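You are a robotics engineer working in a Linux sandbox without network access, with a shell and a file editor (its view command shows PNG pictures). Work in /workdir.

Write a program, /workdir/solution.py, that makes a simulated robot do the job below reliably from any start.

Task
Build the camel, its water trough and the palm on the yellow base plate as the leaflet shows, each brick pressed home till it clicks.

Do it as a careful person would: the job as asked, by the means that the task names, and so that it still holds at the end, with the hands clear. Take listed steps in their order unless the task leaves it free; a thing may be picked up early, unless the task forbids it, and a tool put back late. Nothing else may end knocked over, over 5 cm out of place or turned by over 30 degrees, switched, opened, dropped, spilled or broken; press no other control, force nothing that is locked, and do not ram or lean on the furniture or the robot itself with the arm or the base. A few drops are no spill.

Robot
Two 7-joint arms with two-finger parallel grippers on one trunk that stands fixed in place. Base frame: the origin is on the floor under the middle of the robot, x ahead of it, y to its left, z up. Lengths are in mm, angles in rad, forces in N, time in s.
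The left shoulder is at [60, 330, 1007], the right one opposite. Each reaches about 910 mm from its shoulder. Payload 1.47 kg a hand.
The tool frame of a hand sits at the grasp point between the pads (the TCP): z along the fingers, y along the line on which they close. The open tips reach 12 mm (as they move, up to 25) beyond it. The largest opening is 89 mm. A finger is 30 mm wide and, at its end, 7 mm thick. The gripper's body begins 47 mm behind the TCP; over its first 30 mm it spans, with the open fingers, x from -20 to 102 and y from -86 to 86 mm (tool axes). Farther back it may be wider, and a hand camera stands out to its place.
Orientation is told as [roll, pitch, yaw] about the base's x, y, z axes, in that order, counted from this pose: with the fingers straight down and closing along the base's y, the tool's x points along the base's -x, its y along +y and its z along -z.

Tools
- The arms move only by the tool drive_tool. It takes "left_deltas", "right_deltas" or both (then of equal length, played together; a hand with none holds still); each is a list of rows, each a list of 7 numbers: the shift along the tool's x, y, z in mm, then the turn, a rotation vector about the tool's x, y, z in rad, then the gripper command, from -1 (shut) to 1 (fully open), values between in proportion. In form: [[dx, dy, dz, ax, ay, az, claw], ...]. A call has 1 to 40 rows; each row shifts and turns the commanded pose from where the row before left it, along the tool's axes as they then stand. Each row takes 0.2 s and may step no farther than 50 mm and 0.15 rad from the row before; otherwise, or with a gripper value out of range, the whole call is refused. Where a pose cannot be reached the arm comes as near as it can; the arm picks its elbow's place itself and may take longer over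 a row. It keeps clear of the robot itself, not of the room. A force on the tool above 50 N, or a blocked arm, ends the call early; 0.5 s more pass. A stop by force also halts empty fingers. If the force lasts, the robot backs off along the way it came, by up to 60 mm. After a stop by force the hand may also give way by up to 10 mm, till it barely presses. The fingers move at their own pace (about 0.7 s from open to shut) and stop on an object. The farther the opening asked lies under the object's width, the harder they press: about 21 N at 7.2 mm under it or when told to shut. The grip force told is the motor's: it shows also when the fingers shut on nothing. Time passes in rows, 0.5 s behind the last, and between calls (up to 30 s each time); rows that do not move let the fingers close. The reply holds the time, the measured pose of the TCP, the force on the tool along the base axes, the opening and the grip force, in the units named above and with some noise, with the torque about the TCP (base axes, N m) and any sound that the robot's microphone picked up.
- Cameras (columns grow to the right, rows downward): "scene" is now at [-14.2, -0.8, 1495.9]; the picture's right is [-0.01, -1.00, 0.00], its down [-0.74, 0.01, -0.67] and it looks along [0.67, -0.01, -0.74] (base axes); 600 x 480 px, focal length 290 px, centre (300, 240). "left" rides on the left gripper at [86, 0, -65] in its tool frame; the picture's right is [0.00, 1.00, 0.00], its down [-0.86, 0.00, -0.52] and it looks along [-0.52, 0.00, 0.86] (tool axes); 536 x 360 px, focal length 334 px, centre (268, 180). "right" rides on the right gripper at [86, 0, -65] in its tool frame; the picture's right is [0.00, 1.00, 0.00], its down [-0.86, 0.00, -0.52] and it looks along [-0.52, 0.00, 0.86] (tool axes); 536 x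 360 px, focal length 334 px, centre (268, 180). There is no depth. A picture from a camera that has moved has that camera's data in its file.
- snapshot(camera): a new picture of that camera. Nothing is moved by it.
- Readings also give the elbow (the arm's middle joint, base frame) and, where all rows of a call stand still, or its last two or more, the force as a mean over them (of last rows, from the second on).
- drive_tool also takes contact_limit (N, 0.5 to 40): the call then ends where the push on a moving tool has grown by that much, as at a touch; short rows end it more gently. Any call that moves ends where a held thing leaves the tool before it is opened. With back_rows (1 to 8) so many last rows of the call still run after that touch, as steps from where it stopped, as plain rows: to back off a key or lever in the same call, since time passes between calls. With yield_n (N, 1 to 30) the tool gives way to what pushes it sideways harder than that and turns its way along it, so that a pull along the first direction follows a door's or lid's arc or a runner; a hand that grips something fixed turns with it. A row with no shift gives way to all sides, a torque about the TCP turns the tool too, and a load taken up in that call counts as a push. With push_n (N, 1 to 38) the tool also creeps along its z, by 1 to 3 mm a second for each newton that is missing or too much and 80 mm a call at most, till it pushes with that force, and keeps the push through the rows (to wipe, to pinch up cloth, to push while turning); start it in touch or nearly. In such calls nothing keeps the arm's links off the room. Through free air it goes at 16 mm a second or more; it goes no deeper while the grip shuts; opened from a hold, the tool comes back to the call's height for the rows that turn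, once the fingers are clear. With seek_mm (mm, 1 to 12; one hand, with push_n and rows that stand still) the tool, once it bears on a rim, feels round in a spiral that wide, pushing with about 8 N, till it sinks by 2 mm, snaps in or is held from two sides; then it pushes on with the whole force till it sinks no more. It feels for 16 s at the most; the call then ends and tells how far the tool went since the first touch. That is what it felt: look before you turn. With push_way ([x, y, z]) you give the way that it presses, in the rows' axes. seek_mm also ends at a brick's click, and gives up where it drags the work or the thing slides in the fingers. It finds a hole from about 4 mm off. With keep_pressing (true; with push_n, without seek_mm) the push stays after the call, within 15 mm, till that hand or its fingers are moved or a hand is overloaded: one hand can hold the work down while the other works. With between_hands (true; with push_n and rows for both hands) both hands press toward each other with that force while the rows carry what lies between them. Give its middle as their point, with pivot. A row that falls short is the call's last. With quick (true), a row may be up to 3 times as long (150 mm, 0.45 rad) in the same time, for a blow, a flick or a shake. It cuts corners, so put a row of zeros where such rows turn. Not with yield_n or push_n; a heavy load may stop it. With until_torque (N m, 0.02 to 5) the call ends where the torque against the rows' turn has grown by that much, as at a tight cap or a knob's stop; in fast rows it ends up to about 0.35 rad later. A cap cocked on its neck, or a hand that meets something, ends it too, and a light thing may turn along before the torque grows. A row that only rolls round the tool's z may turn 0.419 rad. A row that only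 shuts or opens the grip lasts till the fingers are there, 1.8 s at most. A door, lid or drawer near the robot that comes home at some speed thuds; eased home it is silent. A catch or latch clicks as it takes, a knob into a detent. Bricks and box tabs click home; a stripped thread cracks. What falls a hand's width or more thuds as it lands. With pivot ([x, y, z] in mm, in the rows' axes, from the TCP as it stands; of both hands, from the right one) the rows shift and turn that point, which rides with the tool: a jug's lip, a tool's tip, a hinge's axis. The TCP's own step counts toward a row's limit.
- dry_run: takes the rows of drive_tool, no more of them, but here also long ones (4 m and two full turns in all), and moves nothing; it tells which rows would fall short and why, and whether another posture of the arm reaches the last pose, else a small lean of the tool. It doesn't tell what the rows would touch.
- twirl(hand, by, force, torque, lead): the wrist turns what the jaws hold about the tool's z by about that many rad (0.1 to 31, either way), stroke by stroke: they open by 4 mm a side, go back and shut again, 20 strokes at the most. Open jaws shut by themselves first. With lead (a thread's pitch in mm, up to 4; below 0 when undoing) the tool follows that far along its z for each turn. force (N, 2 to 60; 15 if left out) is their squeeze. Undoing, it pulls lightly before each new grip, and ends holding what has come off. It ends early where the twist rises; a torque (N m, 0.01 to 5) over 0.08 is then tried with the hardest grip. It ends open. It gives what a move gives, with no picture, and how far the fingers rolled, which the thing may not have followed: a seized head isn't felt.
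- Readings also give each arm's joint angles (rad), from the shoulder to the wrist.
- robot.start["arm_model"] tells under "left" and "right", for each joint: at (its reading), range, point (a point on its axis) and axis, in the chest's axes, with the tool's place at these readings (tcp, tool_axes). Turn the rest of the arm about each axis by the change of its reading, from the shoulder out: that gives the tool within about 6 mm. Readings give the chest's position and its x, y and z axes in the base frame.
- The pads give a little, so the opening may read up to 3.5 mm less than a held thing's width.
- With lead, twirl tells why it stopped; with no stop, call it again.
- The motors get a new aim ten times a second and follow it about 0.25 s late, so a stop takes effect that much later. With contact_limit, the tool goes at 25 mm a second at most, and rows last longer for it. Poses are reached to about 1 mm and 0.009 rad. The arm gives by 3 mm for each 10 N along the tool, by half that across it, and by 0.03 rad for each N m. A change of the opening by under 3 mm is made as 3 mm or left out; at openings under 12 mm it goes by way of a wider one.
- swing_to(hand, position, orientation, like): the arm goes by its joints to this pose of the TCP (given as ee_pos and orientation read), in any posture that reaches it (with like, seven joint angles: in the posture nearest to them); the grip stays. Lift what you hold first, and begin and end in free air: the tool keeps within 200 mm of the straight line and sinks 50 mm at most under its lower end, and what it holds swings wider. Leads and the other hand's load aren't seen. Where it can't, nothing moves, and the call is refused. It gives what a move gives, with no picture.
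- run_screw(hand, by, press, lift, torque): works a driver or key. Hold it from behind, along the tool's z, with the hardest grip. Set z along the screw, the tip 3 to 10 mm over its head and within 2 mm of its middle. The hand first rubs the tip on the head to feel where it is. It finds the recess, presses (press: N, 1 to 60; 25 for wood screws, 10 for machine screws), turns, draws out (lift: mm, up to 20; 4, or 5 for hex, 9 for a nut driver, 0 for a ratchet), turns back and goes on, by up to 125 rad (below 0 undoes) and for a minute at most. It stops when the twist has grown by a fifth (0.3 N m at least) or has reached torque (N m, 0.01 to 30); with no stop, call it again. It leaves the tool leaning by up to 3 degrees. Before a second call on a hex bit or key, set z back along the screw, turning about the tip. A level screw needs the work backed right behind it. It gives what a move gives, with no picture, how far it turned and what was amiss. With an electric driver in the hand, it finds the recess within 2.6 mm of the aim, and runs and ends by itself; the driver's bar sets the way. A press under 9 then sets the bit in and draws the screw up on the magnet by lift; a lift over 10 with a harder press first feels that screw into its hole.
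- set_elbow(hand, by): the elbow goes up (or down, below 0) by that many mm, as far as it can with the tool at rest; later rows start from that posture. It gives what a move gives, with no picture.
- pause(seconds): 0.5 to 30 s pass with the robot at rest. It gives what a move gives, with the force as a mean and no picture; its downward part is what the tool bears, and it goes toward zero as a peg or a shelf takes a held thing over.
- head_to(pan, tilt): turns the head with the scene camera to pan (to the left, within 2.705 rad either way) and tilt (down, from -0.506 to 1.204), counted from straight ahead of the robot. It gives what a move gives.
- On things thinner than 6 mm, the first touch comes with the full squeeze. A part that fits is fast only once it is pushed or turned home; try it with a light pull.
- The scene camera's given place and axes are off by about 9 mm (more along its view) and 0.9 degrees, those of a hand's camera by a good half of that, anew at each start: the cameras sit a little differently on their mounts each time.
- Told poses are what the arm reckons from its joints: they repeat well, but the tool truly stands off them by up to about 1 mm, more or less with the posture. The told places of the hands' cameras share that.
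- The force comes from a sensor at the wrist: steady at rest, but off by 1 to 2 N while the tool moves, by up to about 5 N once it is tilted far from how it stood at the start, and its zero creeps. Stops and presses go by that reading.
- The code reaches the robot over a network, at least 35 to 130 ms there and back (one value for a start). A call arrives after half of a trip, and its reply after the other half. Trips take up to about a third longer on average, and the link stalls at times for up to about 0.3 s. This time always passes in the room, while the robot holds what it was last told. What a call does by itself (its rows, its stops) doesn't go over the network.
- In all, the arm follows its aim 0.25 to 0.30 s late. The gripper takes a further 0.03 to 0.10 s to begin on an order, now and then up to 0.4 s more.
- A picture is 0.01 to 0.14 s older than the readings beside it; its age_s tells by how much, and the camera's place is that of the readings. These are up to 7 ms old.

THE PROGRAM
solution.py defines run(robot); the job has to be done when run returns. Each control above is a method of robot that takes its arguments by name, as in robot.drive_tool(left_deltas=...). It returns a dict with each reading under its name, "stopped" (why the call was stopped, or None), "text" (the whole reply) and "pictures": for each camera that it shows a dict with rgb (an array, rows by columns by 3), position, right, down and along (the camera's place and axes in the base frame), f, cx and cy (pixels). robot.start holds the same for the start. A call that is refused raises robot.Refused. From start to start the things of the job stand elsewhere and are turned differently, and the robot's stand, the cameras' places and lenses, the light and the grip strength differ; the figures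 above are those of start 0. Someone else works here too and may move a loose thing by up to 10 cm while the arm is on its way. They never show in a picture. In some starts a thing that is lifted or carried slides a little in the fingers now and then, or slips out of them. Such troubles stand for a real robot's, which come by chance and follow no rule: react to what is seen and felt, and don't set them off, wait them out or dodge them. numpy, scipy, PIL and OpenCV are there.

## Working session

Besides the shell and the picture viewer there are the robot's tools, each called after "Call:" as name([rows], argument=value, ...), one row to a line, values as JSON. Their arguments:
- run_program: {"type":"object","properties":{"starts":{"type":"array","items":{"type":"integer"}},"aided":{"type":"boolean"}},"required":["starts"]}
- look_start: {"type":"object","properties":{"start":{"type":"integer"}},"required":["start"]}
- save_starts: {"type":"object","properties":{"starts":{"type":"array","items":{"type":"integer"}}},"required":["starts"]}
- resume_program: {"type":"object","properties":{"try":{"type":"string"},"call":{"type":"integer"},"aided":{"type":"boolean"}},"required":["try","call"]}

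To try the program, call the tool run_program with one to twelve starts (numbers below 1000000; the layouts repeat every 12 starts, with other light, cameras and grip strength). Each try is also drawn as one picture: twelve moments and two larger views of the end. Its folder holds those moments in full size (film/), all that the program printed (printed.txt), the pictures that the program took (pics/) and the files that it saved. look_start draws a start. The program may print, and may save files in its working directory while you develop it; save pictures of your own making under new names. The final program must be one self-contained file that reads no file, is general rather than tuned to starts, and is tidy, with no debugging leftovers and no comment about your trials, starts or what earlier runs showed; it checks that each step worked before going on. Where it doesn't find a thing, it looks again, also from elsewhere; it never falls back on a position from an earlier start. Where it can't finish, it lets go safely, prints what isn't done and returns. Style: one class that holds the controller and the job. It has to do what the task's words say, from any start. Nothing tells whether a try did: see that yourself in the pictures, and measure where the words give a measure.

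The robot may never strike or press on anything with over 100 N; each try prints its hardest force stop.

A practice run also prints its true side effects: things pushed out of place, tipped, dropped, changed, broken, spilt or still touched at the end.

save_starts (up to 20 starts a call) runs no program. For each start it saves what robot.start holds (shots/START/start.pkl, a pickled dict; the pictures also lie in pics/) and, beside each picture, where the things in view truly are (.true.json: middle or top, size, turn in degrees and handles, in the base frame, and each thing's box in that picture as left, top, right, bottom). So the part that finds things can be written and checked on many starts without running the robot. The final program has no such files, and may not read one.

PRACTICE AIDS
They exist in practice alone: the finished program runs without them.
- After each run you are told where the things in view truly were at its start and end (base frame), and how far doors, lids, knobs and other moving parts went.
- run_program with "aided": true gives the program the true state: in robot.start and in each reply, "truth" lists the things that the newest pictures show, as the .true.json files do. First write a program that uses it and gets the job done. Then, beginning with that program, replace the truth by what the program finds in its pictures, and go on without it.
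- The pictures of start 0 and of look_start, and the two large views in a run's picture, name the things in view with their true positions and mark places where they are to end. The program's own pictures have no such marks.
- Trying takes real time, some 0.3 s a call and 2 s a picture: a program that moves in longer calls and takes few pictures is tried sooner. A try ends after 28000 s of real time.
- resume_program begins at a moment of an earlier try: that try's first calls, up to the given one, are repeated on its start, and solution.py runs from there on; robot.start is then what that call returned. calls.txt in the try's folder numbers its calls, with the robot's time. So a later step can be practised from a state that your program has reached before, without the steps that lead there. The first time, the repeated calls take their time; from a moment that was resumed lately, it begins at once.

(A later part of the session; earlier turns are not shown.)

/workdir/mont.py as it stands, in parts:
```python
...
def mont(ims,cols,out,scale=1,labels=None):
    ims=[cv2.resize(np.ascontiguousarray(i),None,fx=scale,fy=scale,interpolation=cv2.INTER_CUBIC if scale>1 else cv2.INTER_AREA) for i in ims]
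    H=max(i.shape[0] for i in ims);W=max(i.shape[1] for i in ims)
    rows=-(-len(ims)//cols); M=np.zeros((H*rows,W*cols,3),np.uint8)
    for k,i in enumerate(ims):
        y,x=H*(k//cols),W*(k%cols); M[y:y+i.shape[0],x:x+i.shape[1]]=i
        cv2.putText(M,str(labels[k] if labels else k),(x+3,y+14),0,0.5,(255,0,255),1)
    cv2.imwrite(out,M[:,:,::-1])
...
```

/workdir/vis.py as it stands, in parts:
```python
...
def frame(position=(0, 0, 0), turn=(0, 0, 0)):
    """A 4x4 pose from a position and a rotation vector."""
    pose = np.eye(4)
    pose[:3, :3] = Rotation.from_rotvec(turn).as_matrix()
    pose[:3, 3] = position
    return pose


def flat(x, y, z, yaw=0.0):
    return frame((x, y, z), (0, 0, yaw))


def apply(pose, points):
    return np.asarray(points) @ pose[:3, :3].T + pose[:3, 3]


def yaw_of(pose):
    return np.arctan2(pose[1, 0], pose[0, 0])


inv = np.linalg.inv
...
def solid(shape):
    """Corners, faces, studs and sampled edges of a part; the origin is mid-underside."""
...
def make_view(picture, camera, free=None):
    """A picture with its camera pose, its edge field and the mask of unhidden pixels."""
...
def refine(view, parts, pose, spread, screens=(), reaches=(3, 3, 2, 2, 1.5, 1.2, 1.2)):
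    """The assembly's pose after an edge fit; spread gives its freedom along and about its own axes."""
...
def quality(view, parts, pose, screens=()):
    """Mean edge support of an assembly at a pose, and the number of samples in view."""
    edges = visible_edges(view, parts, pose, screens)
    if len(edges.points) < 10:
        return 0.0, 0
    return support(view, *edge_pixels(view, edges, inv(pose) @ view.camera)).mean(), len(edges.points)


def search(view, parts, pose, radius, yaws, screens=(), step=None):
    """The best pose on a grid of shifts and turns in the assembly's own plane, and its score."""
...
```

```bash
cd /workdir && cat ctl0.py e5.py dv.py mont.py pp.sh; ls runs shots shots/0 shots/0/pics start0 start0/pics
```

```text
import pickle
np.set_printoptions(precision=3,suppress=True,linewidth=200)
DOWN=frame(turn=(0,np.pi,0))
def tip(w): return np.interp(w,[0,16,32,48,64,82.8,88.7],[24.5,25.1,24.9,23.3,20.2,14.7,12.4])
def tool(x,y,z,yaw,pitch=0,roll=0): return flat(x,y,z,yaw)@frame(turn=(0,pitch,0))@frame(turn=(roll,0,0))@DOWN
class C:
    def __init__(s,robot):
        s.r=robot; s.last=robot.start; s.w={'left':88.7,'right':88.7}; s.shots=[]; s.verbose=False
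        s.cmd={h:s.pose(h) for h in ('left','right')}; s.mount={h:np.eye(4) for h in s.cmd}
    def pose(s,h):
        T=np.eye(4); T[:3,3]=s.last[h+'_ee_pos']; T[:3,:3]=Rotation.from_euler('xyz',s.last[h+'_orientation']).as_matrix()@DOWN[:3,:3]; return T
    def show(s,h,tag=''):
        L=s.last
        extra={k:v for k,v in L.items() if k not in s.r.start and k not in('truth',) and 'allow a turn' not in k and 'mean force' not in k}
        print(tag,'t',L['clock'],L[h+'_ee_pos'],L[h+'_orientation'],'F',L[h+'_force'],'M',L[h+'_moment'],'w',L[h+'_width'],'g',L[h+'_gripper_force'],(L['stopped'] or '')[:90],extra or '')
    def go(s,h,T,w=None,step=40,hold=1,**kw):
        if w is not None: s.w[h]=w
        A=s.cmd[h]; rv=Rotation.from_matrix(A[:3,:3].T@T[:3,:3]).as_rotvec(); dp=T[:3,3]-A[:3,3]
        n=int(max(1,np.ceil(np.linalg.norm(dp)/step),np.ceil(np.linalg.norm(rv)/0.14)))
        rows=[];Rc=A[:3,:3]; cl=s.w[h]/44.35-1
        for i in range(n):
            rows.append(list(Rc.T@dp/n)+list(rv/n)+[cl]); Rc=Rc@Rotation.from_rotvec(rv/n).as_matrix()
        rows+=[[0]*6+[cl]]*hold
        s.rows(h,rows,**kw)
        if s.last['stopped'] or 'push_n' in kw: s.cmd[h]=s.pose(h)
        else: s.cmd[h]=T.copy()
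    def sync(s,h): s.cmd[h]=s.pose(h)
    def rows(s,h,rows,**kw):
        s.last=s.r.drive_tool(**{h+'_deltas':[[float(x) for x in r] for r in rows]},**kw)
        if s.verbose or s.last['stopped']: s.show(h)
    def still(s,h,n=1,w=None,**kw):
        if w is not None: s.w[h]=w
        s.rows(h,[[0]*6+[s.w[h]/44.35-1]]*n,**kw)
    def look(s,c,tag=''):
        r=s.r.snapshot(camera=c); p=dict(r['pictures'][c]); p['cam']=c; p['tag']=tag; p['truth']=r.get('truth')
        T=np.eye(4); M=np.stack([p['right'],p['down'],p['along']],1); u,_,v=np.linalg.svd(M); T[:3,:3]=u@v; T[:3,3]=p['position']
        free=np.ones(p['rgb'].shape[:2],np.uint8)
        if c!='scene':
            p['tool']=s.pose(c); p['width']=w=s.last[c+'_width']; p['q']=s.last[c+'_joint angles']; p['mount']=s.mount[c]; T=T@s.mount[c]
            for sg in (-1,1):
                P=np.array([(x,sg*y,z) for x in(-16,16) for y,z in((w/2-1,tip(w)+1),(w/2+9,tip(w)+1),(w/2-1,-40),(w/2+45,-40))])
                l=apply(inv(T)@s.pose(c),P); uv=l[:,:2]/l[:,2:]*p['f']+[267.5,179.5]
                cv2.fillConvexPoly(free,cv2.convexHull(uv.astype(np.int32)),0)
        s.shots.append(p); pickle.dump(s.shots,open('shots.pkl','wb')); v=make_view(p,T,free); v.tool=p.get('tool'); return v
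    def truth(s,name,near):
        T=[t for t in s.r.start['truth'] if t['name']==name] if isinstance(s.r.start['truth'],list) else None
        t=min(T,key=lambda t:np.hypot(t['centre'][0]-near[0],t['centre'][1]-near[1])); return flat(*t['centre'][:2],740,np.radians(t['yaw']))
    def calibrate(s,h,P,poses):
        from scipy.optimize import least_squares
        plate=[('plate',np.eye(4))]; views=[]; eyes=[]
        for T in poses:
            s.go(h,T); v=s.look(h,'cal'); Q,sc=search(v,plate,P,8,np.radians([-1,0,1]))
            for k in range(2): Q=refine(v,plate,Q,[5,5,5,.02,.02,.02])
            views.append(v); eyes.append(inv(Q)@v.camera)
        cams=[v.camera for v in views]; pts=solid('plate').corners
        def model(x): return [inv(P@flat(*x[6:8],0,x[8]))@c@frame(x[:3],x[3:6]) for c in cams]
        def res(x): return np.concatenate([(apply(inv(a),pts)-apply(inv(b),pts)).ravel() for a,b in zip(model(x),eyes)]+[x[3:6]*50])
        x=least_squares(res,np.zeros(9)).x; print('cal',x,np.abs(res(x)).mean())
        s.mount[h]=s.mount[h]@frame(x[:3],x[3:6]); return P@flat(*x[6:8],0,x[8])
def pr(T): return np.r_[T[:3,3],np.degrees(Rotation.from_matrix(T[:3,:3]).as_euler('xyz'))].round(2)
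def run(robot):
    c=C(robot); h='right'; d=np.radians; I=np.eye(4); plate=[('plate',I)]
    c.mount[h]=frame((3.848,-0.042,3.999),(-0.001,-0.007,-0.004)); P=flat(600.2,39.8,740,d(-89.9))
    parts=list(plate); b=[('2x2',I)]
    jobs=[((586,-197,-76),48,0,(0,0,0),'step'),((660,-197,-83),96,0,(1.5,0,0),'seek'),((598,-106,-89),96,1,(0,1.5,0),'seek'),((546,-322,-83),96,2,(0,0,0),'step'),
          ((632,-339,-82),96,3,(-1,-1,0),'seek'),((690,-311,-87),96,4,(0,0,0),'seek'),((637,-399,-102),96,5,(1,1,0),'seek')]
    for (x,y,yaw),col,lev,(ox,oy,oa),how in jobs:
        B=flat(x,y,740,d(yaw)); G=tool(0,0,33 if lev==0 else 29,0); z0=40+19.2*lev
        c.go(h,frame((0,0,z0))@B@G,w=44); c.go(h,frame((0,0,40))@B@G); v=c.look(h,'pre'); B,_=search(v,b,B,4,[0]); B=refine(v,b,B,[3,3,0,0,0,.05]); print('brick',pr(B),quality(v,b,B))
        c.go(h,B@G); c.still(h,3,w=0); H=inv(c.pose(h))@B; c.go(h,frame((0,0,z0))@B@G)
        T=flat(col,0,6.4+19.2*lev)
        c.go(h,frame((0,0,33))@P@T@inv(H)); c.go(h,frame((0,0,12))@P@T@inv(H))
        v=c.look(h,'hover'); Bh=refine(v,b,v.tool@H,[3,1,3,.01,.05,.01]); H=inv(v.tool)@Bh
        P,_=search(v,parts,P,5,d([-1,0,1]),[('2x2',Bh)])
        P=refine(v,parts,P,[3,3,0,0,0,.03],[('2x2',Bh)]); print('held',pr(H@DOWN),quality(v,b,Bh),'plate',pr(P),quality(v,parts,P,[('2x2',Bh)]))
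        W=P@T@flat(ox,oy,0,d(oa))@inv(H)
        def rep(tag): L=c.last; print('  ',tag,L['clock'],pr(inv(P@T)@c.pose(h)@H),L[h+'_force'],L.get('heard',''))
        c.go(h,frame((0,0,6))@W); rep('want %s'%((ox,oy,oa),))
        if how=='step':
            for dz in np.arange(4,-16,-1.5):
                c.go(h,frame((-0.3*min(0,dz-1)*-0.83,-0.3*min(0,dz-1)*-0.55,dz))@W,step=3,hold=0); rep(dz)
                if 'heard' in c.last or c.last[h+'_force'][2]>21: break
        else:
            c.go(h,frame((0,0,4.5))@W,hold=0); rep('near')
            c.still(h,2,push_n=20,seek_mm=3); rep('seek'); print({k:v for k,v in c.last.items() if isinstance(v,str) and k!='text'}); c.sync(h)
        parts.append(('2x2',T))
        c.look(h,'pressed')
        c.still(h,2,w=44); rep('open'); c.sync(h); c.go(h,frame((0,0,45))@c.cmd[h]@frame(turn=Rotation.from_matrix((inv(c.cmd[h])@W)[:3,:3]).as_rotvec()))
        v=c.look(h,'after'); P,_=search(v,parts,P,8,d([-2,0,2])); P=refine(v,parts,P,[3,3,0,0,0,.03]); print('after',pr(P),quality(v,parts,P),pr(inv(P@T)@refine(v,b,P@T,[3,3,3,.03,.03,.03])))
import pickle,time
from vis import *
from mont import mont
np.set_printoptions(precision=3,suppress=True,linewidth=200)
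def told(p):
    T=np.eye(4); M=np.stack([p['right'],p['down'],p['along']],1); u,_,v=np.linalg.svd(M); T[:3,:3]=u@v; T[:3,3]=p['position']; return T
def tcp(p):
    T=np.eye(4); T[:3,3]=p['pose'][0]; T[:3,:3]=p['pose'][1]; return T
def draw(view,items,scale=2,crop=None):
    im=cv2.resize(view.rgb.astype(np.uint8),None,fx=scale,fy=scale,interpolation=cv2.INTER_CUBIC)
    for parts,pose in items:
        e=visible_edges(view,parts,pose)
        if not len(e.points): continue
        for (u,v),k in zip(project(view,apply(pose,e.points)),e.kinds):
            cv2.circle(im,(int(round(((u+.5)*scale-.5)*16)),int(round(((v+.5)*scale-.5)*16))),8,[(255,0,255),(0,255,255),(0,255,0),(255,0,0)][k],-1,cv2.LINE_AA,4)
    return im
def fingerfree(p):
    f=np.ones((360,536),np.uint8); f[250:,:140]=0; f[250:,385:]=0; return f
import pickle,sys,cv2,numpy as np
def mont(ims,cols,out,scale=1,labels=None):
    ims=[cv2.resize(np.ascontiguousarray(i),None,fx=scale,fy=scale,interpolation=cv2.INTER_CUBIC if scale>1 else cv2.INTER_AREA) for i in ims]
    H=max(i.shape[0] for i in ims);W=max(i.shape[1] for i in ims)
    rows=-(-len(ims)//cols); M=np.zeros((H*rows,W*cols,3),np.uint8)
    for k,i in enumerate(ims):
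        y,x=H*(k//cols),W*(k%cols); M[y:y+i.shape[0],x:x+i.shape[1]]=i
        cv2.putText(M,str(labels[k] if labels else k),(x+3,y+14),0,0.5,(255,0,255),1)
    cv2.imwrite(out,M[:,:,::-1])
if __name__=='__main__':
    S=pickle.load(open(sys.argv[1]+'/shots.pkl','rb'))
    idx=eval(sys.argv[2]); mont([S[i]['rgb'] for i in idx],int(sys.argv[3]),'tmp/m.png',float(sys.argv[4]) if len(sys.argv)>4 else 1,[f"{i} {S[i]['tag']}" for i in idx])
cat ${1:-$(ls -d runs/* | tail -1)}/printed.txt | sed 's/np.float[0-9]*//g; s/  */ /g; s/\(\.[0-9][0-9][0-9]\)[0-9]*/\1/g' | cut -c1-${2:-260}
runs:
002_start0
003_start0
004_start0
005_start0
006_start1
006_start2
007_start0

shots:
0
1
10
11
2
3
4
5
6
7
8
9

shots/0:
pics
start.pkl

shots/0/pics:
000_left.json
000_left.png
000_left.true.json
000_right.json
000_right.png
000_right.true.json
000_scene.json
000_scene.png
000_scene.true.json

start0:
pics

start0/pics:
000_left.json
000_left.png
000_right.json
000_right.png
000_scene.json
000_scene.png
```

View /workdir/start0/pics/000_scene.png

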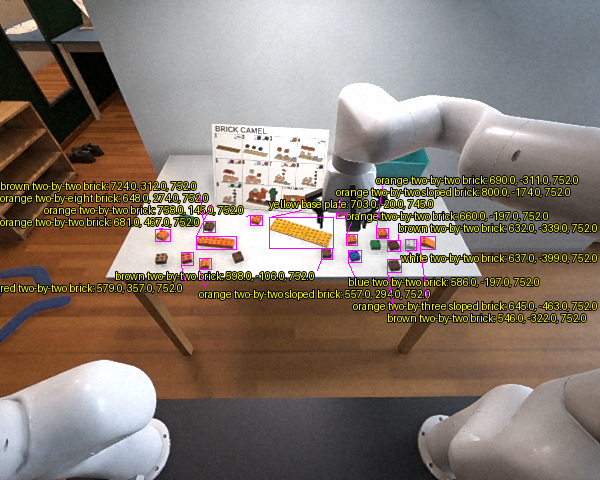

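```bash
cd /workdir && python3 -c "
import pickle,numpy as np
from mont import mont
ims=[pickle.load(open(f'shots/{i}/start.pkl','rb'))['pictures']['scene']['rgb'][60:300,60:540] for i in range(12)]
mont(ims,3,'tmp/m.png',1.3)
s=pickle.load(open('shots/0/start.pkl','rb'))
print([k for k in s]); print(s['arm_model'])
"; cat shots/0/pics/000_scene.true.json | head -c 1500; ls runs/007_start0 runs/004_start0; cat e3.py
```

```text
['stopped', 'text', 'clock', 'left_ee_pos', 'left_orientation', 'left_force', 'left_moment', 'left_width', 'left_gripper_force', 'left_joint angles', 'left_elbow', 'right_ee_pos', 'right_orientation', 'right_force', 'right_moment', 'right_width', 'right_gripper_force', 'right_joint angles', 'right_elbow', 'chest position', 'chest axes', 'head pan, tilt', 'pictures', 'arm_model']
{'left': {'at': [-0.477, -0.27192, -0.41155, 2.21901, -0.11641, 1.1753, 2.31169], 'range': [[-3.05433, 3.05433], [-2.02458, 2.05949], [-3.05433, 3.05433], [-0.05236, 3.15905], [-3.05433, 3.05433], [-1.65806, 3.10669], [-3.05433, 3.05433]], 'point': [[60.0, 330.0, 0.0], [60.0, 330.0, 0.0], [-9.9, 293.9, 282.2], [21.6, 333.8, 295.2], [248.3, 595.0, 234.2], [248.3, 595.0, 234.2], [299.6, 651.0, 137.2]], 'axis': [[0.0, 0.0, -1.0], [-0.4591, 0.8884, 0.0], [0.2386, 0.1233, -0.9633], [-0.7631, 0.6372, -0.1074], [-0.6228, -0.6809, 0.3854], [-0.738, 0.6749, -0.0003], [0.0, 0.0003, 1.0]], 'slides': [False, False, False, False, False, False, False], 'tcp': [299.6, 651.0, -12.6], 'tool_axes': [[-1.0, -0.0001, 0.0], [-0.0001, 1.0, -0.0003], [0.0, -0.0003, -1.0]]}, 'right': {'at': [0.625, -0.10559, -0.10315, 1.9251, -0.01082, 1.32034, -2.61712], 'range': [[-3.05433, 3.05433], [-2.02458, 2.05949], [-3.05433, 3.05433], [-0.05236, 3.15905], [-3.05433, 3.05433], [-1.65806, 3.10669], [-3.05433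, 3.05433]], 'point': [[60.0, -330.0, 0.0], [60.0, -330.0, 0.0], [35.0, -348.1, 291.4], [80.2, -322.1, 296.9], [384.4, -146.8, 287.4], [384.4, -146.8, 287.4], [450.3, -108.7, 190.5]], 'axis': [[0.0, 0.0, 1.0], [-0.5851, 0.811, 0.0], [-0.0854, -0.0616, 0.9944], [-0.4989, 0.8666, 0.0109], [0.8385, 0.4858, -0.2468], [-0.5012, 0.8653, 0.0003], [0.0008, 0.0008, -1.0]], 'slides': [False, False, False, False, False, False, False], 'tcp': [450.4, -108.5, 40.7], 'tool_axes': [[-1.0, -0.0006, -0.0008], [-0.0006, 1.0, 0.0008], [0.0008, 0.0008, -1.0]]}}
{"time_s": 0.0, "things": [{"name": "yellow base plate", "centre": [703.0, -20.0, 745.0], "size": [224.0, 64.0, 11.0], "yaw": -113.0, "tilt": 0, "foot_top_z": [740.0, 751.0], "box": [269, 217, 333, 248]}, {"name": "brown two-by-two brick", "centre": [598.0, -106.0, 752.0], "size": [32.0, 32.0, 23.0], "yaw": 91.0, "tilt": 0, "foot_top_z": [740.0, 763.0], "box": [321, 248, 332, 259]}, {"name": "brown two-by-two brick", "centre": [632.0, -339.0, 752.0], "size": [32.0, 32.0, 23.0], "yaw": -82.0, "tilt": 0, "foot_top_z": [740.0, 763.0], "box": [387, 240, 400, 251]}, {"name": "blue two-by-two brick", "centre": [586.0, -197.0, 752.0], "size": [32.0, 32.0, 23.0], "yaw": -76.0, "tilt": 0, "foot_top_z": [740.0, 763.0], "box": [348, 250, 361, 262]}, {"name": "orange two-by-two brick", "centre": [758.0, 145.0, 752.0], "size": [32.0, 32.0, 23.0], "yaw": -107.0, "tilt": 0, "foot_top_z": [740.0, 763.0], "box": [250, 215, 262, 225]}, {"name": "orange two-by-two brick", "centre": [660.0, -197.0, 752.0], "size": [32.0, 32.0, 23.0], "yaw": 97.0, "tilt": 0, "foot_top_z": [740.0, 763.0], "box": [346, 234, 357, 245]}, {"name": "orange two-by-eight brick", "centre": [648.0, 274.0, 752.0], "size": [128.0, 32.0, 23.0], "yaw": -97.0, "tilt": 0, "foot_top_z":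 [740.0, 763.0], "box": [196, 236, 236, 249]}, {"name": "orange two-by-two sloped brick", "centre": [800.0, -174.0, 752.0], "size": [32.0, 32.0, 23.0], "yaw": -70.0, "tilt": 0, "foot_top_z": [740.0, 763.0], "box": [336, 213, 346, 218]}, {"name": "rruns/004_start0:
calls.txt
film
film.png
pics
printed.txt
shots.pkl
solution.py

runs/007_start0:
calls.txt
film
film.png
pics
printed.txt
shots.pkl
solution.py
def run(robot):
    c=C(robot); h='right'; d=np.radians; I=np.eye(4); plate=[('plate',I)]
    P=flat(703,-20,740,d(-113))
    P=c.calibrate(h,P,[tool(660,-60,830,d(y)) for y in(-20,-113,-200,-293)]); print(pr(P))
    c.go(h,tool(660,-60,830,d(-200)))
    G=tool(80,0,21,0)
    c.go(h,frame((0,0,40))@P@G,w=82); c.go(h,P@G); c.still(h,4,w=0); c.go(h,frame((0,0,35))@P@G)
    P=flat(600,40,740,d(-90)); c.go(h,frame((0,0,35))@P@G,step=20); c.go(h,P@G,step=10); c.still(h,3,w=82); c.go(h,frame((0,0,50))@P@G)
    P=refine(c.look(h),plate,P,[5,5,0,0,0,.03]); print('plate',pr(P))
    parts=list(plate)
    jobs=[((586,-197,-76),48,[(0,0,0)]),((660,-197,-83),-80,[(2,0,0),(1.5,0,0),(1,0,0),(.6,0,0),(.3,0,0),(0,0,0)]),
          ((598,-106,-89),-16,[(0,2,0),(0,1.5,0),(0,1,0),(0,.6,0),(0,.3,0),(0,0,0)]),((546,-322,-83),96,[(0,0,8),(0,0,5),(0,0,3),(0,0,2),(0,0,1),(0,0,0)])]
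    for (x,y,yaw),col,offs in jobs:
        B=flat(x,y,740,d(yaw)); b=[('2x2',I)]; G=tool(0,0,31.5,0)
        c.go(h,frame((0,0,45))@B@G,w=44); c.sync(h); v=c.look(h,'pre'); B=refine(v,b,B,[3,3,0,0,0,.05]); print('brick',pr(B),quality(v,b,B))
        c.go(h,B@G); c.still(h,3,w=0); H=inv(c.pose(h))@B; c.go(h,frame((0,0,50))@B@G)
        for k,(ox,oy,oa) in enumerate(offs):
            T=flat(col,0,6.4)
            c.go(h,frame((0,0,40 if k==0 else 12))@P@T@inv(H))
            if k==0: c.go(h,frame((0,0,12))@P@T@inv(H))
            v=c.look(h,'hover'); c.sync(h); Bh=refine(v,b,v.tool@H,[3,1,3,.01,.05,.01]); H=inv(v.tool)@Bh
            P=refine(v,parts,P,[3,3,0,0,0,.03],[('2x2',Bh)]); print('held',pr(H@DOWN),quality(v,b,Bh),'plate',pr(P),quality(v,parts,P,[('2x2',Bh)]))
            W=P@T@flat(ox,oy,0,d(oa))@inv(H)
            c.go(h,frame((0,0,8.5))@W); c.sync(h); c.go(h,frame((0,0,5.5))@W)
            print('want',(ox,oy,oa),'got',pr(inv(P@T)@c.pose(h)@H))
            done=False
            for dz in (3,1,-2,-6,-10,-14,-18,-21):
                c.go(h,frame((0,0,dz))@W,step=3,hold=0)
                L=c.last; snd={k:v for k,v in L.items() if 'sound' in k or 'heard' in k or 'micro' in k}
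                print('  ',dz,pr(inv(P@T)@c.pose(h)@H),L[h+'_force'],snd or '', [l for l in L['text'].split('\n') if 'click' in l] or '')
                if 'click' in L['text']: done=True; break
                if L[h+'_force'][2]>32: break
            if done: break
            c.go(h,frame((0,0,8))@W,step=10)
        parts.append(('2x2',T))
        c.go(h,frame((0,0,0))@W); c.still(h,2,w=44); c.go(h,frame((0,0,50))@W)
        v=c.look(h,'after'); P=refine(v,parts,P,[3,3,0,0,0,.03]); print('after',pr(inv(P@T)@refine(v,b,P@T,[3,3,3,.03,.03,.03])))
```

View /workdir/tmp/m.png

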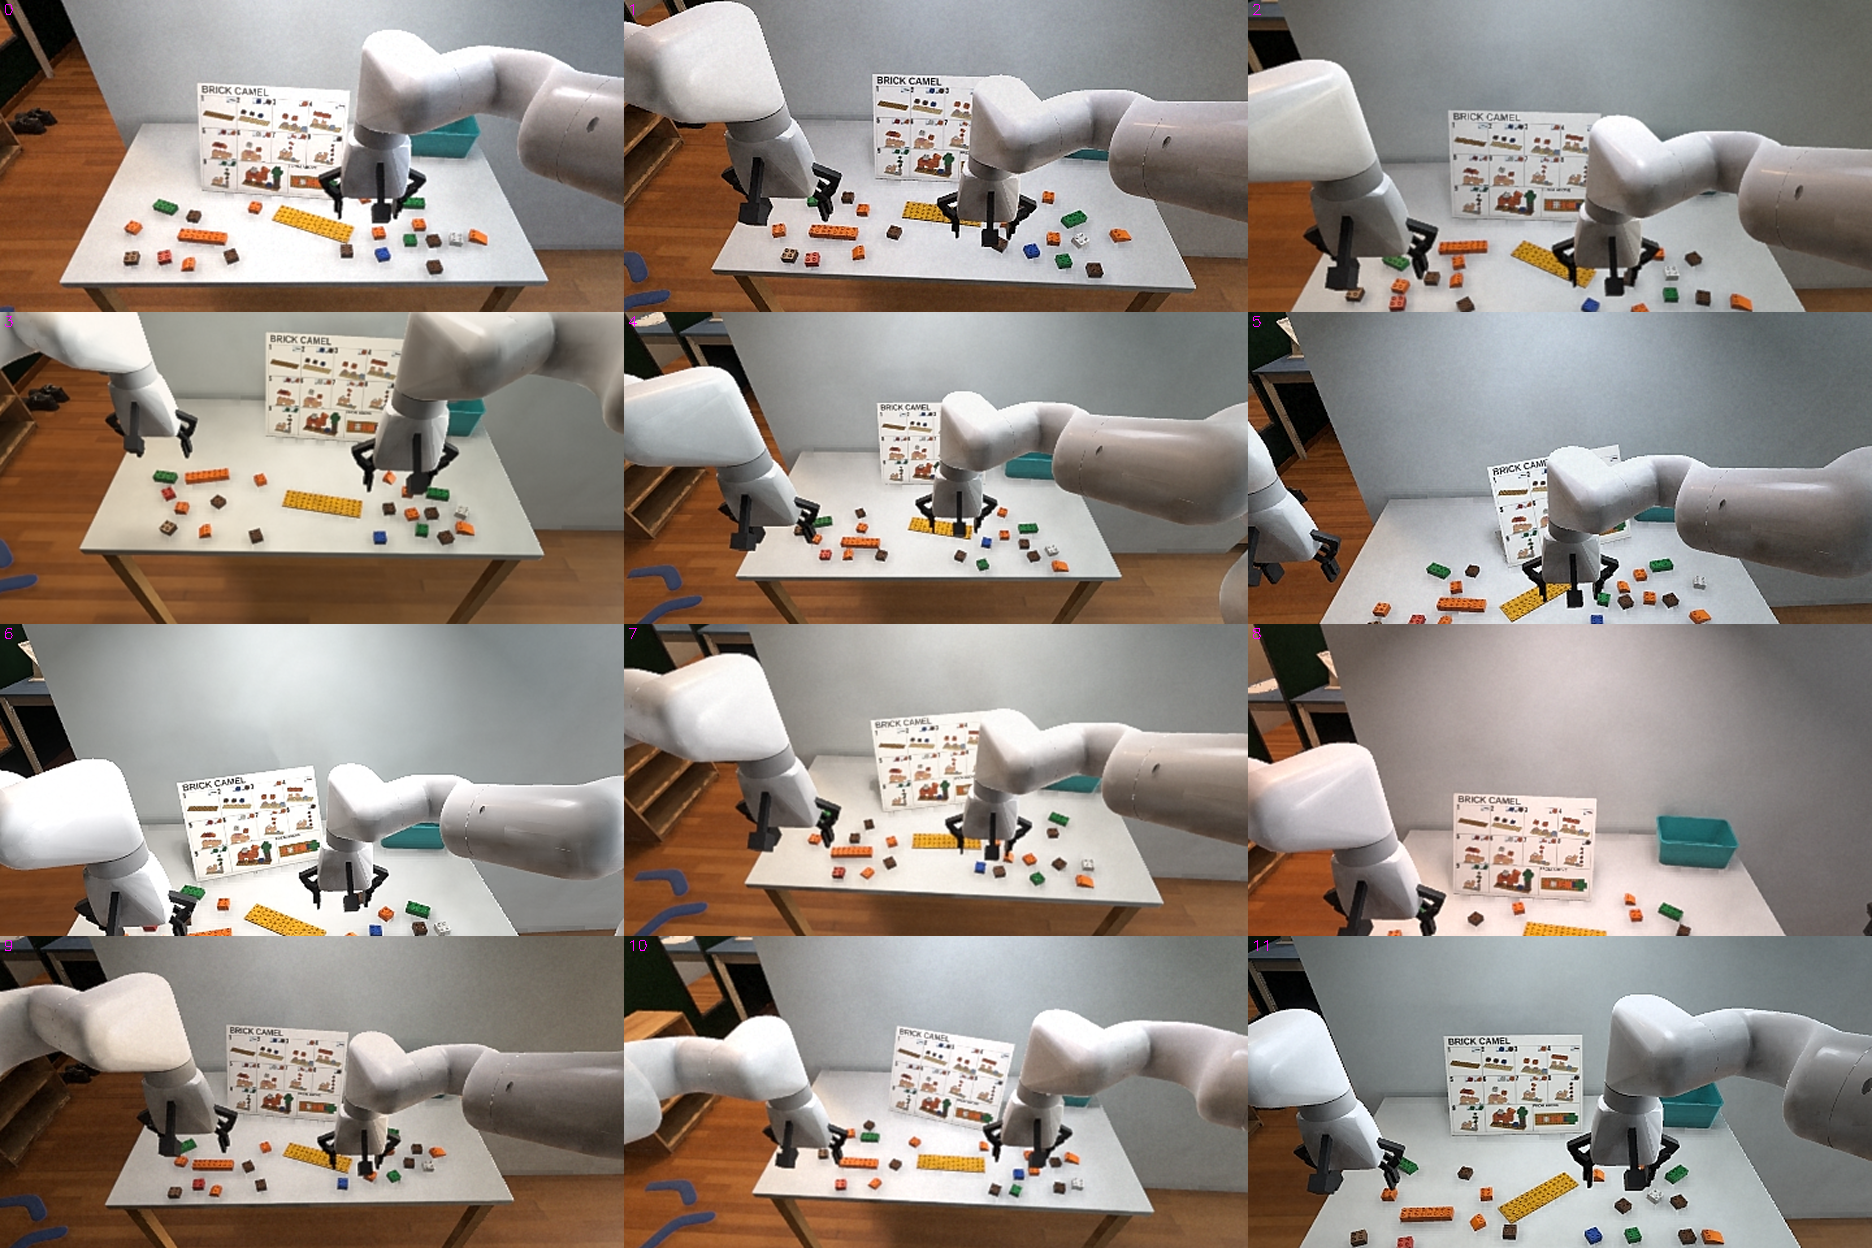

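```bash
cd /workdir && grep -h -i -o "stopped.\{0,500\}" runs/00*/printed.txt | cut -c1-600 | sort | uniq | head -12; echo; grep -h -i "commanded\|short" runs/00*/printed.txt | cut -c1-700 | head -12; head -c 1500 runs/007_start0/calls.txt; python3 -c "
import pickle,numpy as np
for i in range(12):
    s=pickle.load(open(f'shots/{i}/start.pkl','rb'))
    print(i,[(s[h+'_ee_pos'],s[h+'_orientation'],s[h+'_joint angles'][6]) for h in('left','right')],s['head pan, tilt'],round(s['pictures']['scene']['f']),round(s['pictures']['left']['f']),round(s['pictures']['right']['f']), s['chest position'])
"
```

```text
stopped in row 1 (right hand): the force on the tool passed its limit at 50 N (the reading {'stops so far': '1, the hardest at 50 N', 'stopped in row 1 (right hand)': 'the force on the tool passed its limit at 50 N (the readings are from after the stop); the commanded pose is now the measured one'}
stopped in row 10 (right hand): the force on the tool changed by as much as was asked; the commanded pose now lies on the row's line, as far along as the tool got
stopped in row 10 (right hand): the force on the tool changed by as much as was asked; the commanded pose now lies on the row's line, as far along as the tool got {'stopped in row 10 (right hand)': "the force on the tool changed by as much as was asked; the commanded pose now lies on the row's line, as far along as the tool got"}
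stopped in row 14 (right hand): the force on the tool changed by as much as was asked; the commanded pose now lies on the row's line, as far along as the tool got
stopped in row 14 (right hand): the force on the tool changed by as much as was asked; the commanded pose now lies on the row's line, as far along as the tool got {'stopped in row 14 (right hand)': "the force on the tool changed by as much as was asked; the commanded pose now lies on the row's line, as far along as the tool got"}
stopped in row 19 (right hand): the force on the tool changed by as much as was asked; the commanded pose now lies on the row's line, as far along as the tool got {'stopped in row 19 (right hand)': "the force on the tool changed by as much as was asked; the commanded pose now lies on the row's line, as far along as the tool got"}
stopped in row 2 (right hand): it sank and bears again, or is held from two sides; the com {'the right tool went since the first touch': [-4.4, 1.2, -3.9], 'heard': 'click', 'stopped in row 2 (right hand)': 'it sank and bears again, or is held from two sides; the commanded pose is now the measured one'}
stopped in row 2 (right hand): the held thing left the tool; the commanded pose is now the {'stopped in row 2 (right hand)': 'the held thing left the tool; the commanded pose is now the measured one'}
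stopped in row 22 (right hand): the force on the tool changed by as much as was asked; the commanded pose now lies on the row's line, as far along as the tool got
stopped in row 22 (right hand): the force on the tool changed by as much as was asked; the commanded pose now lies on the row's line, as far along as the tool got {'stopped in row 22 (right hand)': "the force on the tool changed by as much as was asked; the commanded pose now lies on the row's line, as far along as the tool got"}
stopped in row 5 (right hand): the held thing left the tool; the commanded pose is now the {'stopped in row 5 (right hand)': 'the held thing left the tool; the commanded pose is now the measured one'}
stopped', 'text', 'clock', 'left_ee_pos', 'left_orientation', 'left_force', 'left_moment', 'left_width', 'left_gripper_force', 'left_joint angles', 'left_elbow', 'right_ee_pos', 'right_orientation', 'right_force', 'right_moment', 'right_width', 'right_gripper_force', 'right_joint angles', 'right_elbow', "right joints allow a turn about the tool's z of", 'chest position', 'chest axes', 'head pan, tilt', 'truth', 'pictures'] []

right hand out of reach, approached as far as the arm can: row 3 (row 3: the arm is stretched; short by 26.0 mm and 0.0 rad)
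right hand out of reach, approached as far as the arm can: row 2 (row 2: the arm is stretched; short by 29.0 mm and 0.0 rad)
right hand out of reach, approached as far as the arm can: row 1 (row 1: the arm is stretched; short by 19.0 mm and 0.0 rad)
 t 10.3 pos [599.5, 30.1, 752.4] ori [0.0, 0.0, -1.571] F [-0.4, -0.1, 0.7] M [-0.02, -0.06, 0.0] w 88.7 g 0.0 stop stopped in row 22 (right hand): the force on the tool changed by as much as was asked; the commanded pose now lies on the row's line, as far along as the tool got {'stopped in row 22 (right hand)': "the force on the tool changed by as much as was asked; the commanded pose now lies on the row's line, as far along as the tool got"}
stopped in row 22 (right hand): the force on the tool changed by as much as was asked; the commanded pose now lies on the row's line, as far along as the tool got
 t 17.7 pos [600.5, 30.2, 760.2] ori [0.0, 0.0, -1.571] F [-0.2, -0.1, 0.7] M [-0.02, -0.03, 0.0] w 64.0 g 0.1 stop stopped in row 14 (right hand): the force on the tool changed by as much as was asked; the commanded pose now lies on the row's line, as far along as the tool got {'stopped in row 14 (right hand)': "the force on the tool changed by as much as was asked; the commanded pose now lies on the row's line, as far along as the tool got"}
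stopped in row 14 (right hand): the force on the tool changed by as much as was asked; the commanded pose now lies on the row's line, as far along as the tool got
 t 24.4 pos [600.1, 29.8, 764.9] ori [0.0, 0.0, -1.571] F [-0.1, -0.1, 0.6] M [0.0, -0.01, 0.0] w 31.9 g 0.1 stop stopped in row 10 (right hand): the force on the tool changed by as much as was asked; the commanded pose now lies on the row's line, as far along as the tool got {'stopped in row 10 (right hand)': "the force on the tool changed by as much as was asked; the commanded pose now lies on the row's line, as far along as the tool got"}
stopped in row 10 (right hand): the force on the tool changed by as much as was asked; the commanded pose now lies on the row's line, as far along as the tool got
 t 30.9 pos [600.2, 30.1, 764.5] ori [0.0, 0.002, -1.571] F [-0.2, -0.2, 0.7] M [0.01, -0.01, 0.0] w 0.0 g 16.6 stop stopped in row 10 (right hand): the force on the tool changed by as much as was asked; the commanded pose now lies on the row's line, as far along as the tool got {'stopped in row 10 (right hand)': "the force on the tool changed by as much as was asked; the commanded pose now lies on the row's line, as far along as the tool got"}
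stopped in row 10 (right hand): the force on the tool changed by as much as was asked; the commanded pose now lies on the row's line, as far along as the tool got
 t 40.6 pos [671.8, -93.8, 754.7] ori [0.002, 0.0, -1.967] F [0.2, -0.1, 1.1] M [0.0, 0.02, 0.01] w 82.8 g 0.0 stop stopped in row 19 (right hand): the force on the tool changed by as much as was asked; the commanded pose now lies on the row's line, as far along as the tool got {'stopped in row 19 (right hand)': "the force on the tool changed by as much as was asked; the commanded pose now lies on the row's line, as far along as the tool got"}
1 2.7 s drive_tool
2 2.8 s snapshot
3 6.5 s drive_tool
4 6.5 s snapshot
5 10.2 s drive_tool
6 10.3 s snapshot
7 14.0 s drive_tool
8 14.1 s snapshot
9 17.8 s drive_tool
10 20.8 s drive_tool
11 21.9 s drive_tool
12 23.7 s drive_tool
13 24.8 s drive_tool
14 26.6 s drive_tool
15 28.2 s drive_tool
16 29.7 s drive_tool
17 30.9 s drive_tool
18 32.7 s drive_tool
19 33.8 s drive_tool
20 33.9 s snapshot
21 36.0 s drive_tool
22 37.9 s drive_tool
23 39.1 s drive_tool
24 40.9 s drive_tool
25 42.0 s drive_tool
26 42.1 s snapshot
27 44.1 s drive_tool
28 44.9 s drive_tool
29 45.8 s drive_tool
30 46.6 s drive_tool
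31 47.5 s drive_tool
32 48.3 s drive_tool
33 49.2 s drive_tool
34 50.0 s drive_tool
35 50.9 s drive_tool
36 51.7 s drive_tool
37 51.8 s snapshot
38 53.9 s drive_tool
39 55.2 s drive_tool
40 55.3 s snapshot
41 58.0 s drive_tool
42 59.0 s drive_tool
43 59.1 s snapshot
44 60.5 s drive_tool
45 61.9 s drive_tool
46 63.0 s drive_tool
47 64.8 s drive_tool
48 65.8 s drive_tool
49 65.9 s snapshot
50 67.4 s drive_tool
51 68.2 s drive_tool
52 85.1 s drive_tool
53 85.2 s snapshot
54 86.9 s drive_tool
55 88.2 s drive_tool
56 88.3 s snapshot
57 89.8 s drive_tool
58 90.8 s drive_tool
59 90.9 s snapshot
60 92.2 s drive_tool
61 94.0 s drive_tool
62 95.4 s drive_tool
63 96.7 s drive_tool
64 97.7 s drive_tool
65 97.8 s snapshot
66 99.1 s drive_tool
67 99.9 s drive_tool
68 116.8 s drive_tool
69 116.8 s snapshot
70 118.6 s drive_tool
71 119.8 s drive_tool
72 120.0 s snapshot
73 122.6 s drive_tool
74 1230 [([299.6, 650.9, 994.6], [0.0, 0.0, 0.0], 2.313), ([450.3, -108.4, 1047.7], [0.0, 0.0, 0.0], -2.618)] [-0.009, 0.831] 290 334 334 [-0.1, -0.1, 1006.8]
1 [([394.4, 242.7, 1084.0], [0.0, 0.0, 0.0], -2.705), ([458.3, -63.4, 980.4], [0.0, 0.0, 0.0], -2.55)] [0.038, 0.85] 282 334 334 [0.0, -0.1, 1007.0]
2 [([399.4, 232.8, 1077.1], [-0.002, -0.002, 0.002], -2.354), ([453.7, -90.5, 987.4], [0.0, 0.0, 0.0], -2.599)] [-0.037, 0.745] 308 334 334 [0.2, -0.1, 1006.9]
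3 [([567.0, 309.3, 1013.7], [0.0, -0.002, 0.0], -2.525), ([439.9, -144.1, 1049.6], [0.0, 0.0, -0.002], -2.475)] [0.021, 0.927] 275 334 334 [-0.0, 0.2, 1007.0]
4 [([373.1, 273.7, 1078.7], [0.0, 0.0, 0.0], -2.339), ([458.9, -59.7, 1016.8], [0.0, 0.0, 0.0], -2.545)] [0.0, 0.859] 228 334 334 [-0.2, 0.1, 1007.0]
5 [([460.9, 418.2, 1068.1], [0.002, 0.0, -0.002], 2.67), ([460.7, -43.8, 995.4], [0.0, 0.0, 0.0], -2.51)] [-0.059, 0.689] 282 334 334 [-0.1, -0.1, 1007.1]
6 [([402.4, 228.9, 1051.6], [0.0, -0.002, 0.0], -2.36), ([534.9, -98.5, 979.3], [0.0, 0.0, 0.0], -2.609)] [-0.052, 0.674] 285 334 334 [0.0, 0.0, 1007.0]
7 [([375.7, 270.2, 1083.6], [0.0, 0.0, -0.001], -2.693), ([457.5, -70.2, 991.9], [0.0, 0.0, 0.0], -2.562)] [0.049, 0.853] 245 334 334 [0.0, -0.0, 1006.9]
8 [([385.1, 256.4, 1083.6], [0.0, 0.0, 0.0], -2.583), ([488.6, -618.5, 990.1], [0.0, -0.002, 0.0], 2.541)] [0.028, 0.651] 292 334 334 [0.1, 0.1, 1007.1]
9 [([412.7, 210.4, 1078.0], [0.002, 0.002, 0.0], -2.52), ([451.4, -102.7, 980.4], [0.0, 0.0, 0.0], -2.62)] [-0.005, 0.843] 243 334 334 [0.3, 0.0, 1007.0]
10 [([427.9, 296.4, 1007.0], [0.0, 0.0, 0.003], -2.925), ([440.4, -142.6, 1022.5], [0.0, 0.0, 0.0], -2.477)] [0.063, 0.836] 235 334 334 [0.2, 0.1, 1007.0]
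11 [([477.6, 323.4, 1030.0], [0.001, 0.0, 0.0], -2.763), ([449.4, -111.4, 1056.3], [0.002, 0.002, 0.0], -2.62)] [-0.019, 0.744] 293 334 334 [0.1, -0.0, 1006.9]
```

```bash
cd /workdir
cat > m0.py <<'E'

import pickle
np.set_printoptions(precision=3,suppress=True,linewidth=200)
DOWN=frame(turn=(0,np.pi,0))
def tip(w): return np.interp(w,[0,16,32,48,64,82.8,88.7],[24.5,25.1,24.9,23.3,20.2,14.7,12.4])
def tool(p,yaw,lean=(0,0)): return frame(p,(*lean,0))@flat(0,0,0,yaw)@DOWN
def pr(T): return np.r_[T[:3,3],np.degrees(Rotation.from_matrix(T[:3,:3]).as_euler('xyz'))].round(2)
class C:
    def __init__(s,robot):
        s.r=robot; s.last=robot.start; s.w={'left':88.7,'right':88.7}; s.shots=[]; s.verbose=True
        s.cmd={h:s.pose(h) for h in ('left','right')}; s.mount={h:np.eye(4) for h in s.cmd}
        s.sh={'left':np.array([60,330,1007.]),'right':np.array([60,-330,1007.])}
    def pose(s,h):
        T=np.eye(4); T[:3,3]=s.last[h+'_ee_pos']; T[:3,:3]=Rotation.from_euler('xyz',s.last[h+'_orientation']).as_matrix()@DOWN[:3,:3]; return T
    def split(s,h,T,near=-np.pi):
        z=T[:3,2]; ax=np.cross([0,0,-1.],z); n=np.linalg.norm(ax); lean=ax[:2]/max(n,1e-9)*np.arctan2(n,-z[2])
        yaw=yaw_of(frame(turn=(*-lean,0))@T@DOWN); d=T[:3,3]-s.sh[h]; c=np.arctan2(d[1],d[0])+near
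        return np.r_[T[:3,3],c+(yaw-c+np.pi)%(2*np.pi)-np.pi,lean]
    def show(s,h,tag=''):
        L=s.last
        extra={k:v for k,v in L.items() if k not in s.r.start and k not in('truth',) and 'mean force' not in k and 'stopped' not in k}
        print(tag,h,'t',L['clock'],L[h+'_ee_pos'],L[h+'_orientation'],'F',L[h+'_force'],'w',L[h+'_width'],'q',L[h+'_joint angles'],(L['stopped'] or '')[:90],list(extra.values()) or '')
    def go(s,h,T,w=None,step=45,hold=1,sync=True,**kw):
        if w is not None: s.w[h]=w
        j7=s.last[h+'_joint angles'][6]
        a=s.split(h,s.cmd[h],(j7 if h=='left' else -j7)-np.pi); b=s.split(h,T); d=b-a
        n=int(np.ceil(max(1e-3,np.linalg.norm(d[:3])/step,(abs(d[3])+np.linalg.norm(d[4:]))/0.14)))
        P=[tool(v[:3],v[3],v[4:]) for v in np.linspace(a,b,n+1)[1:]]+[T]*hold
        s.play(h,P,**kw)
        if sync: s.cmd[h]=s.pose(h)
    def play(s,h,P,**kw):
        for i in range(0,len(P),40):
            ch=[s.cmd[h]]+P[i:i+40]
            rows=[[*map(float,S[:3,3]),*map(float,Rotation.from_matrix(S[:3,:3]).as_rotvec()),s.w[h]/44.35-1] for S in (inv(a)@b for a,b in zip(ch,ch[1:]))]
            s.last=s.r.drive_tool(**{h+'_deltas':rows},**kw); s.cmd[h]=ch[-1]
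            if s.verbose or s.last['stopped']: s.show(h,'err %.2f'%np.linalg.norm(s.pose(h)[:3,3]-ch[-1][:3,3]))
            if s.last['stopped']: s.cmd[h]=s.pose(h); return
    def still(s,h,n=1,w=None,**kw):
        if w is not None: s.w[h]=w
        s.play(h,[s.cmd[h]]*n,**kw)
    def look(s,c,tag=''):
        r=s.r.snapshot(camera=c); p=dict(r['pictures'][c]); p['cam']=c; p['tag']=tag; p['truth']=r.get('truth')
        T=np.eye(4); M=np.stack([p['right'],p['down'],p['along']],1); u,_,v=np.linalg.svd(M); T[:3,:3]=u@v; T[:3,3]=p['position']
        free=np.ones(p['rgb'].shape[:2],np.uint8)
        if c!='scene':
            p['tool']=s.pose(c); p['width']=w=s.last[c+'_width']; p['q']=s.last[c+'_joint angles']; p['mount']=s.mount[c]; T=T@s.mount[c]
            for sg in (-1,1):
                P=np.array([(x,sg*y,z) for x in(-16,16) for y,z in((w/2-1,tip(w)+1),(w/2+9,tip(w)+1),(w/2-1,-40),(w/2+45,-40))])
                l=apply(inv(T)@s.pose(c),P); uv=l[:,:2]/l[:,2:]*p['f']+[267.5,179.5]
                cv2.fillConvexPoly(free,cv2.convexHull(uv.astype(np.int32)),0)
        s.shots.append(p); pickle.dump((s.shots,s.mount),open('shots.pkl','wb')); v=make_view(p,T,free); v.tool=p.get('tool'); return v
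    def calibrate(s,h,P,poses):
        from scipy.optimize import least_squares
        plate=[('plate',np.eye(4))]; views=[]; eyes=[]
        for T in poses:
            s.go(h,T); v=s.look(h,'cal'); Q,sc=search(v,plate,P,10,np.radians([-1,0,1]))
            for k in range(2): Q=refine(v,plate,Q,[5,5,5,.02,.02,.02])
            print('  calfit',pr(Q),quality(v,plate,Q))
            views.append(v); eyes.append(inv(Q)@v.camera)
        cams=[v.camera for v in views]; pts=solid('plate').corners
        def model(x): return [inv(P@flat(*x[6:8],0,x[8]))@c@frame(x[:3],x[3:6]) for c in cams]
        def res(x): return np.concatenate([(apply(inv(a),pts)-apply(inv(b),pts)).ravel() for a,b in zip(model(x),eyes)]+[x[3:6]*50])
        x=least_squares(res,np.zeros(9)).x; print('cal',x,np.abs(res(x)).mean())
        s.mount[h]=s.mount[h]@frame(x[:3],x[3:6]); return P@flat(*x[6:8],0,x[8])
E
cat > e6.py <<'E'
def run(robot):
    c=C(robot); d=np.radians
    t=[t for t in robot.start['truth'] if 'plate' in t['name']]
    park={'left':tool((450,540,980),d(-90)),'right':tool((450,-540,980),d(90))}
    for h in park: c.go(h,park[h])
    r=robot.head_to(pan=0,tilt=0.82); print(list(r)); v=c.look('scene','scene')
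    t=[t for t in c.shots[-1]['truth'] if 'plate' in t['name']][0]
    P=flat(*t['centre'][:2],740,d(t['yaw']))
    for h,sg in(('right',-1),('left',1)):
        c.go(h,tool((680,sg*434,975),-sg*d(90))); c.look(h,'survey')
        c.go(h,tool((660,sg*214,975),-sg*d(90))); c.look(h,'survey')
        c.go(h,tool((560,sg*20,975),0,(0,-d(12)))); c.look(h,'leaflet')
        to=P[:2,3]-c.sh[h][:2]; az=np.arctan2(to[1],to[0]); p=P[:2,3]-55*to/np.linalg.norm(to)
        A=[45,135,225,315] if h=='right' else [315,225,135,45]
        P=c.calibrate(h,P,[tool((*p,835),az-d(a)) for a in A]); print('plate',pr(P),t)
        c.go(h,park[h])
E
cat vis.py m0.py e6.py > solution.py
```

```text
(no output)
```

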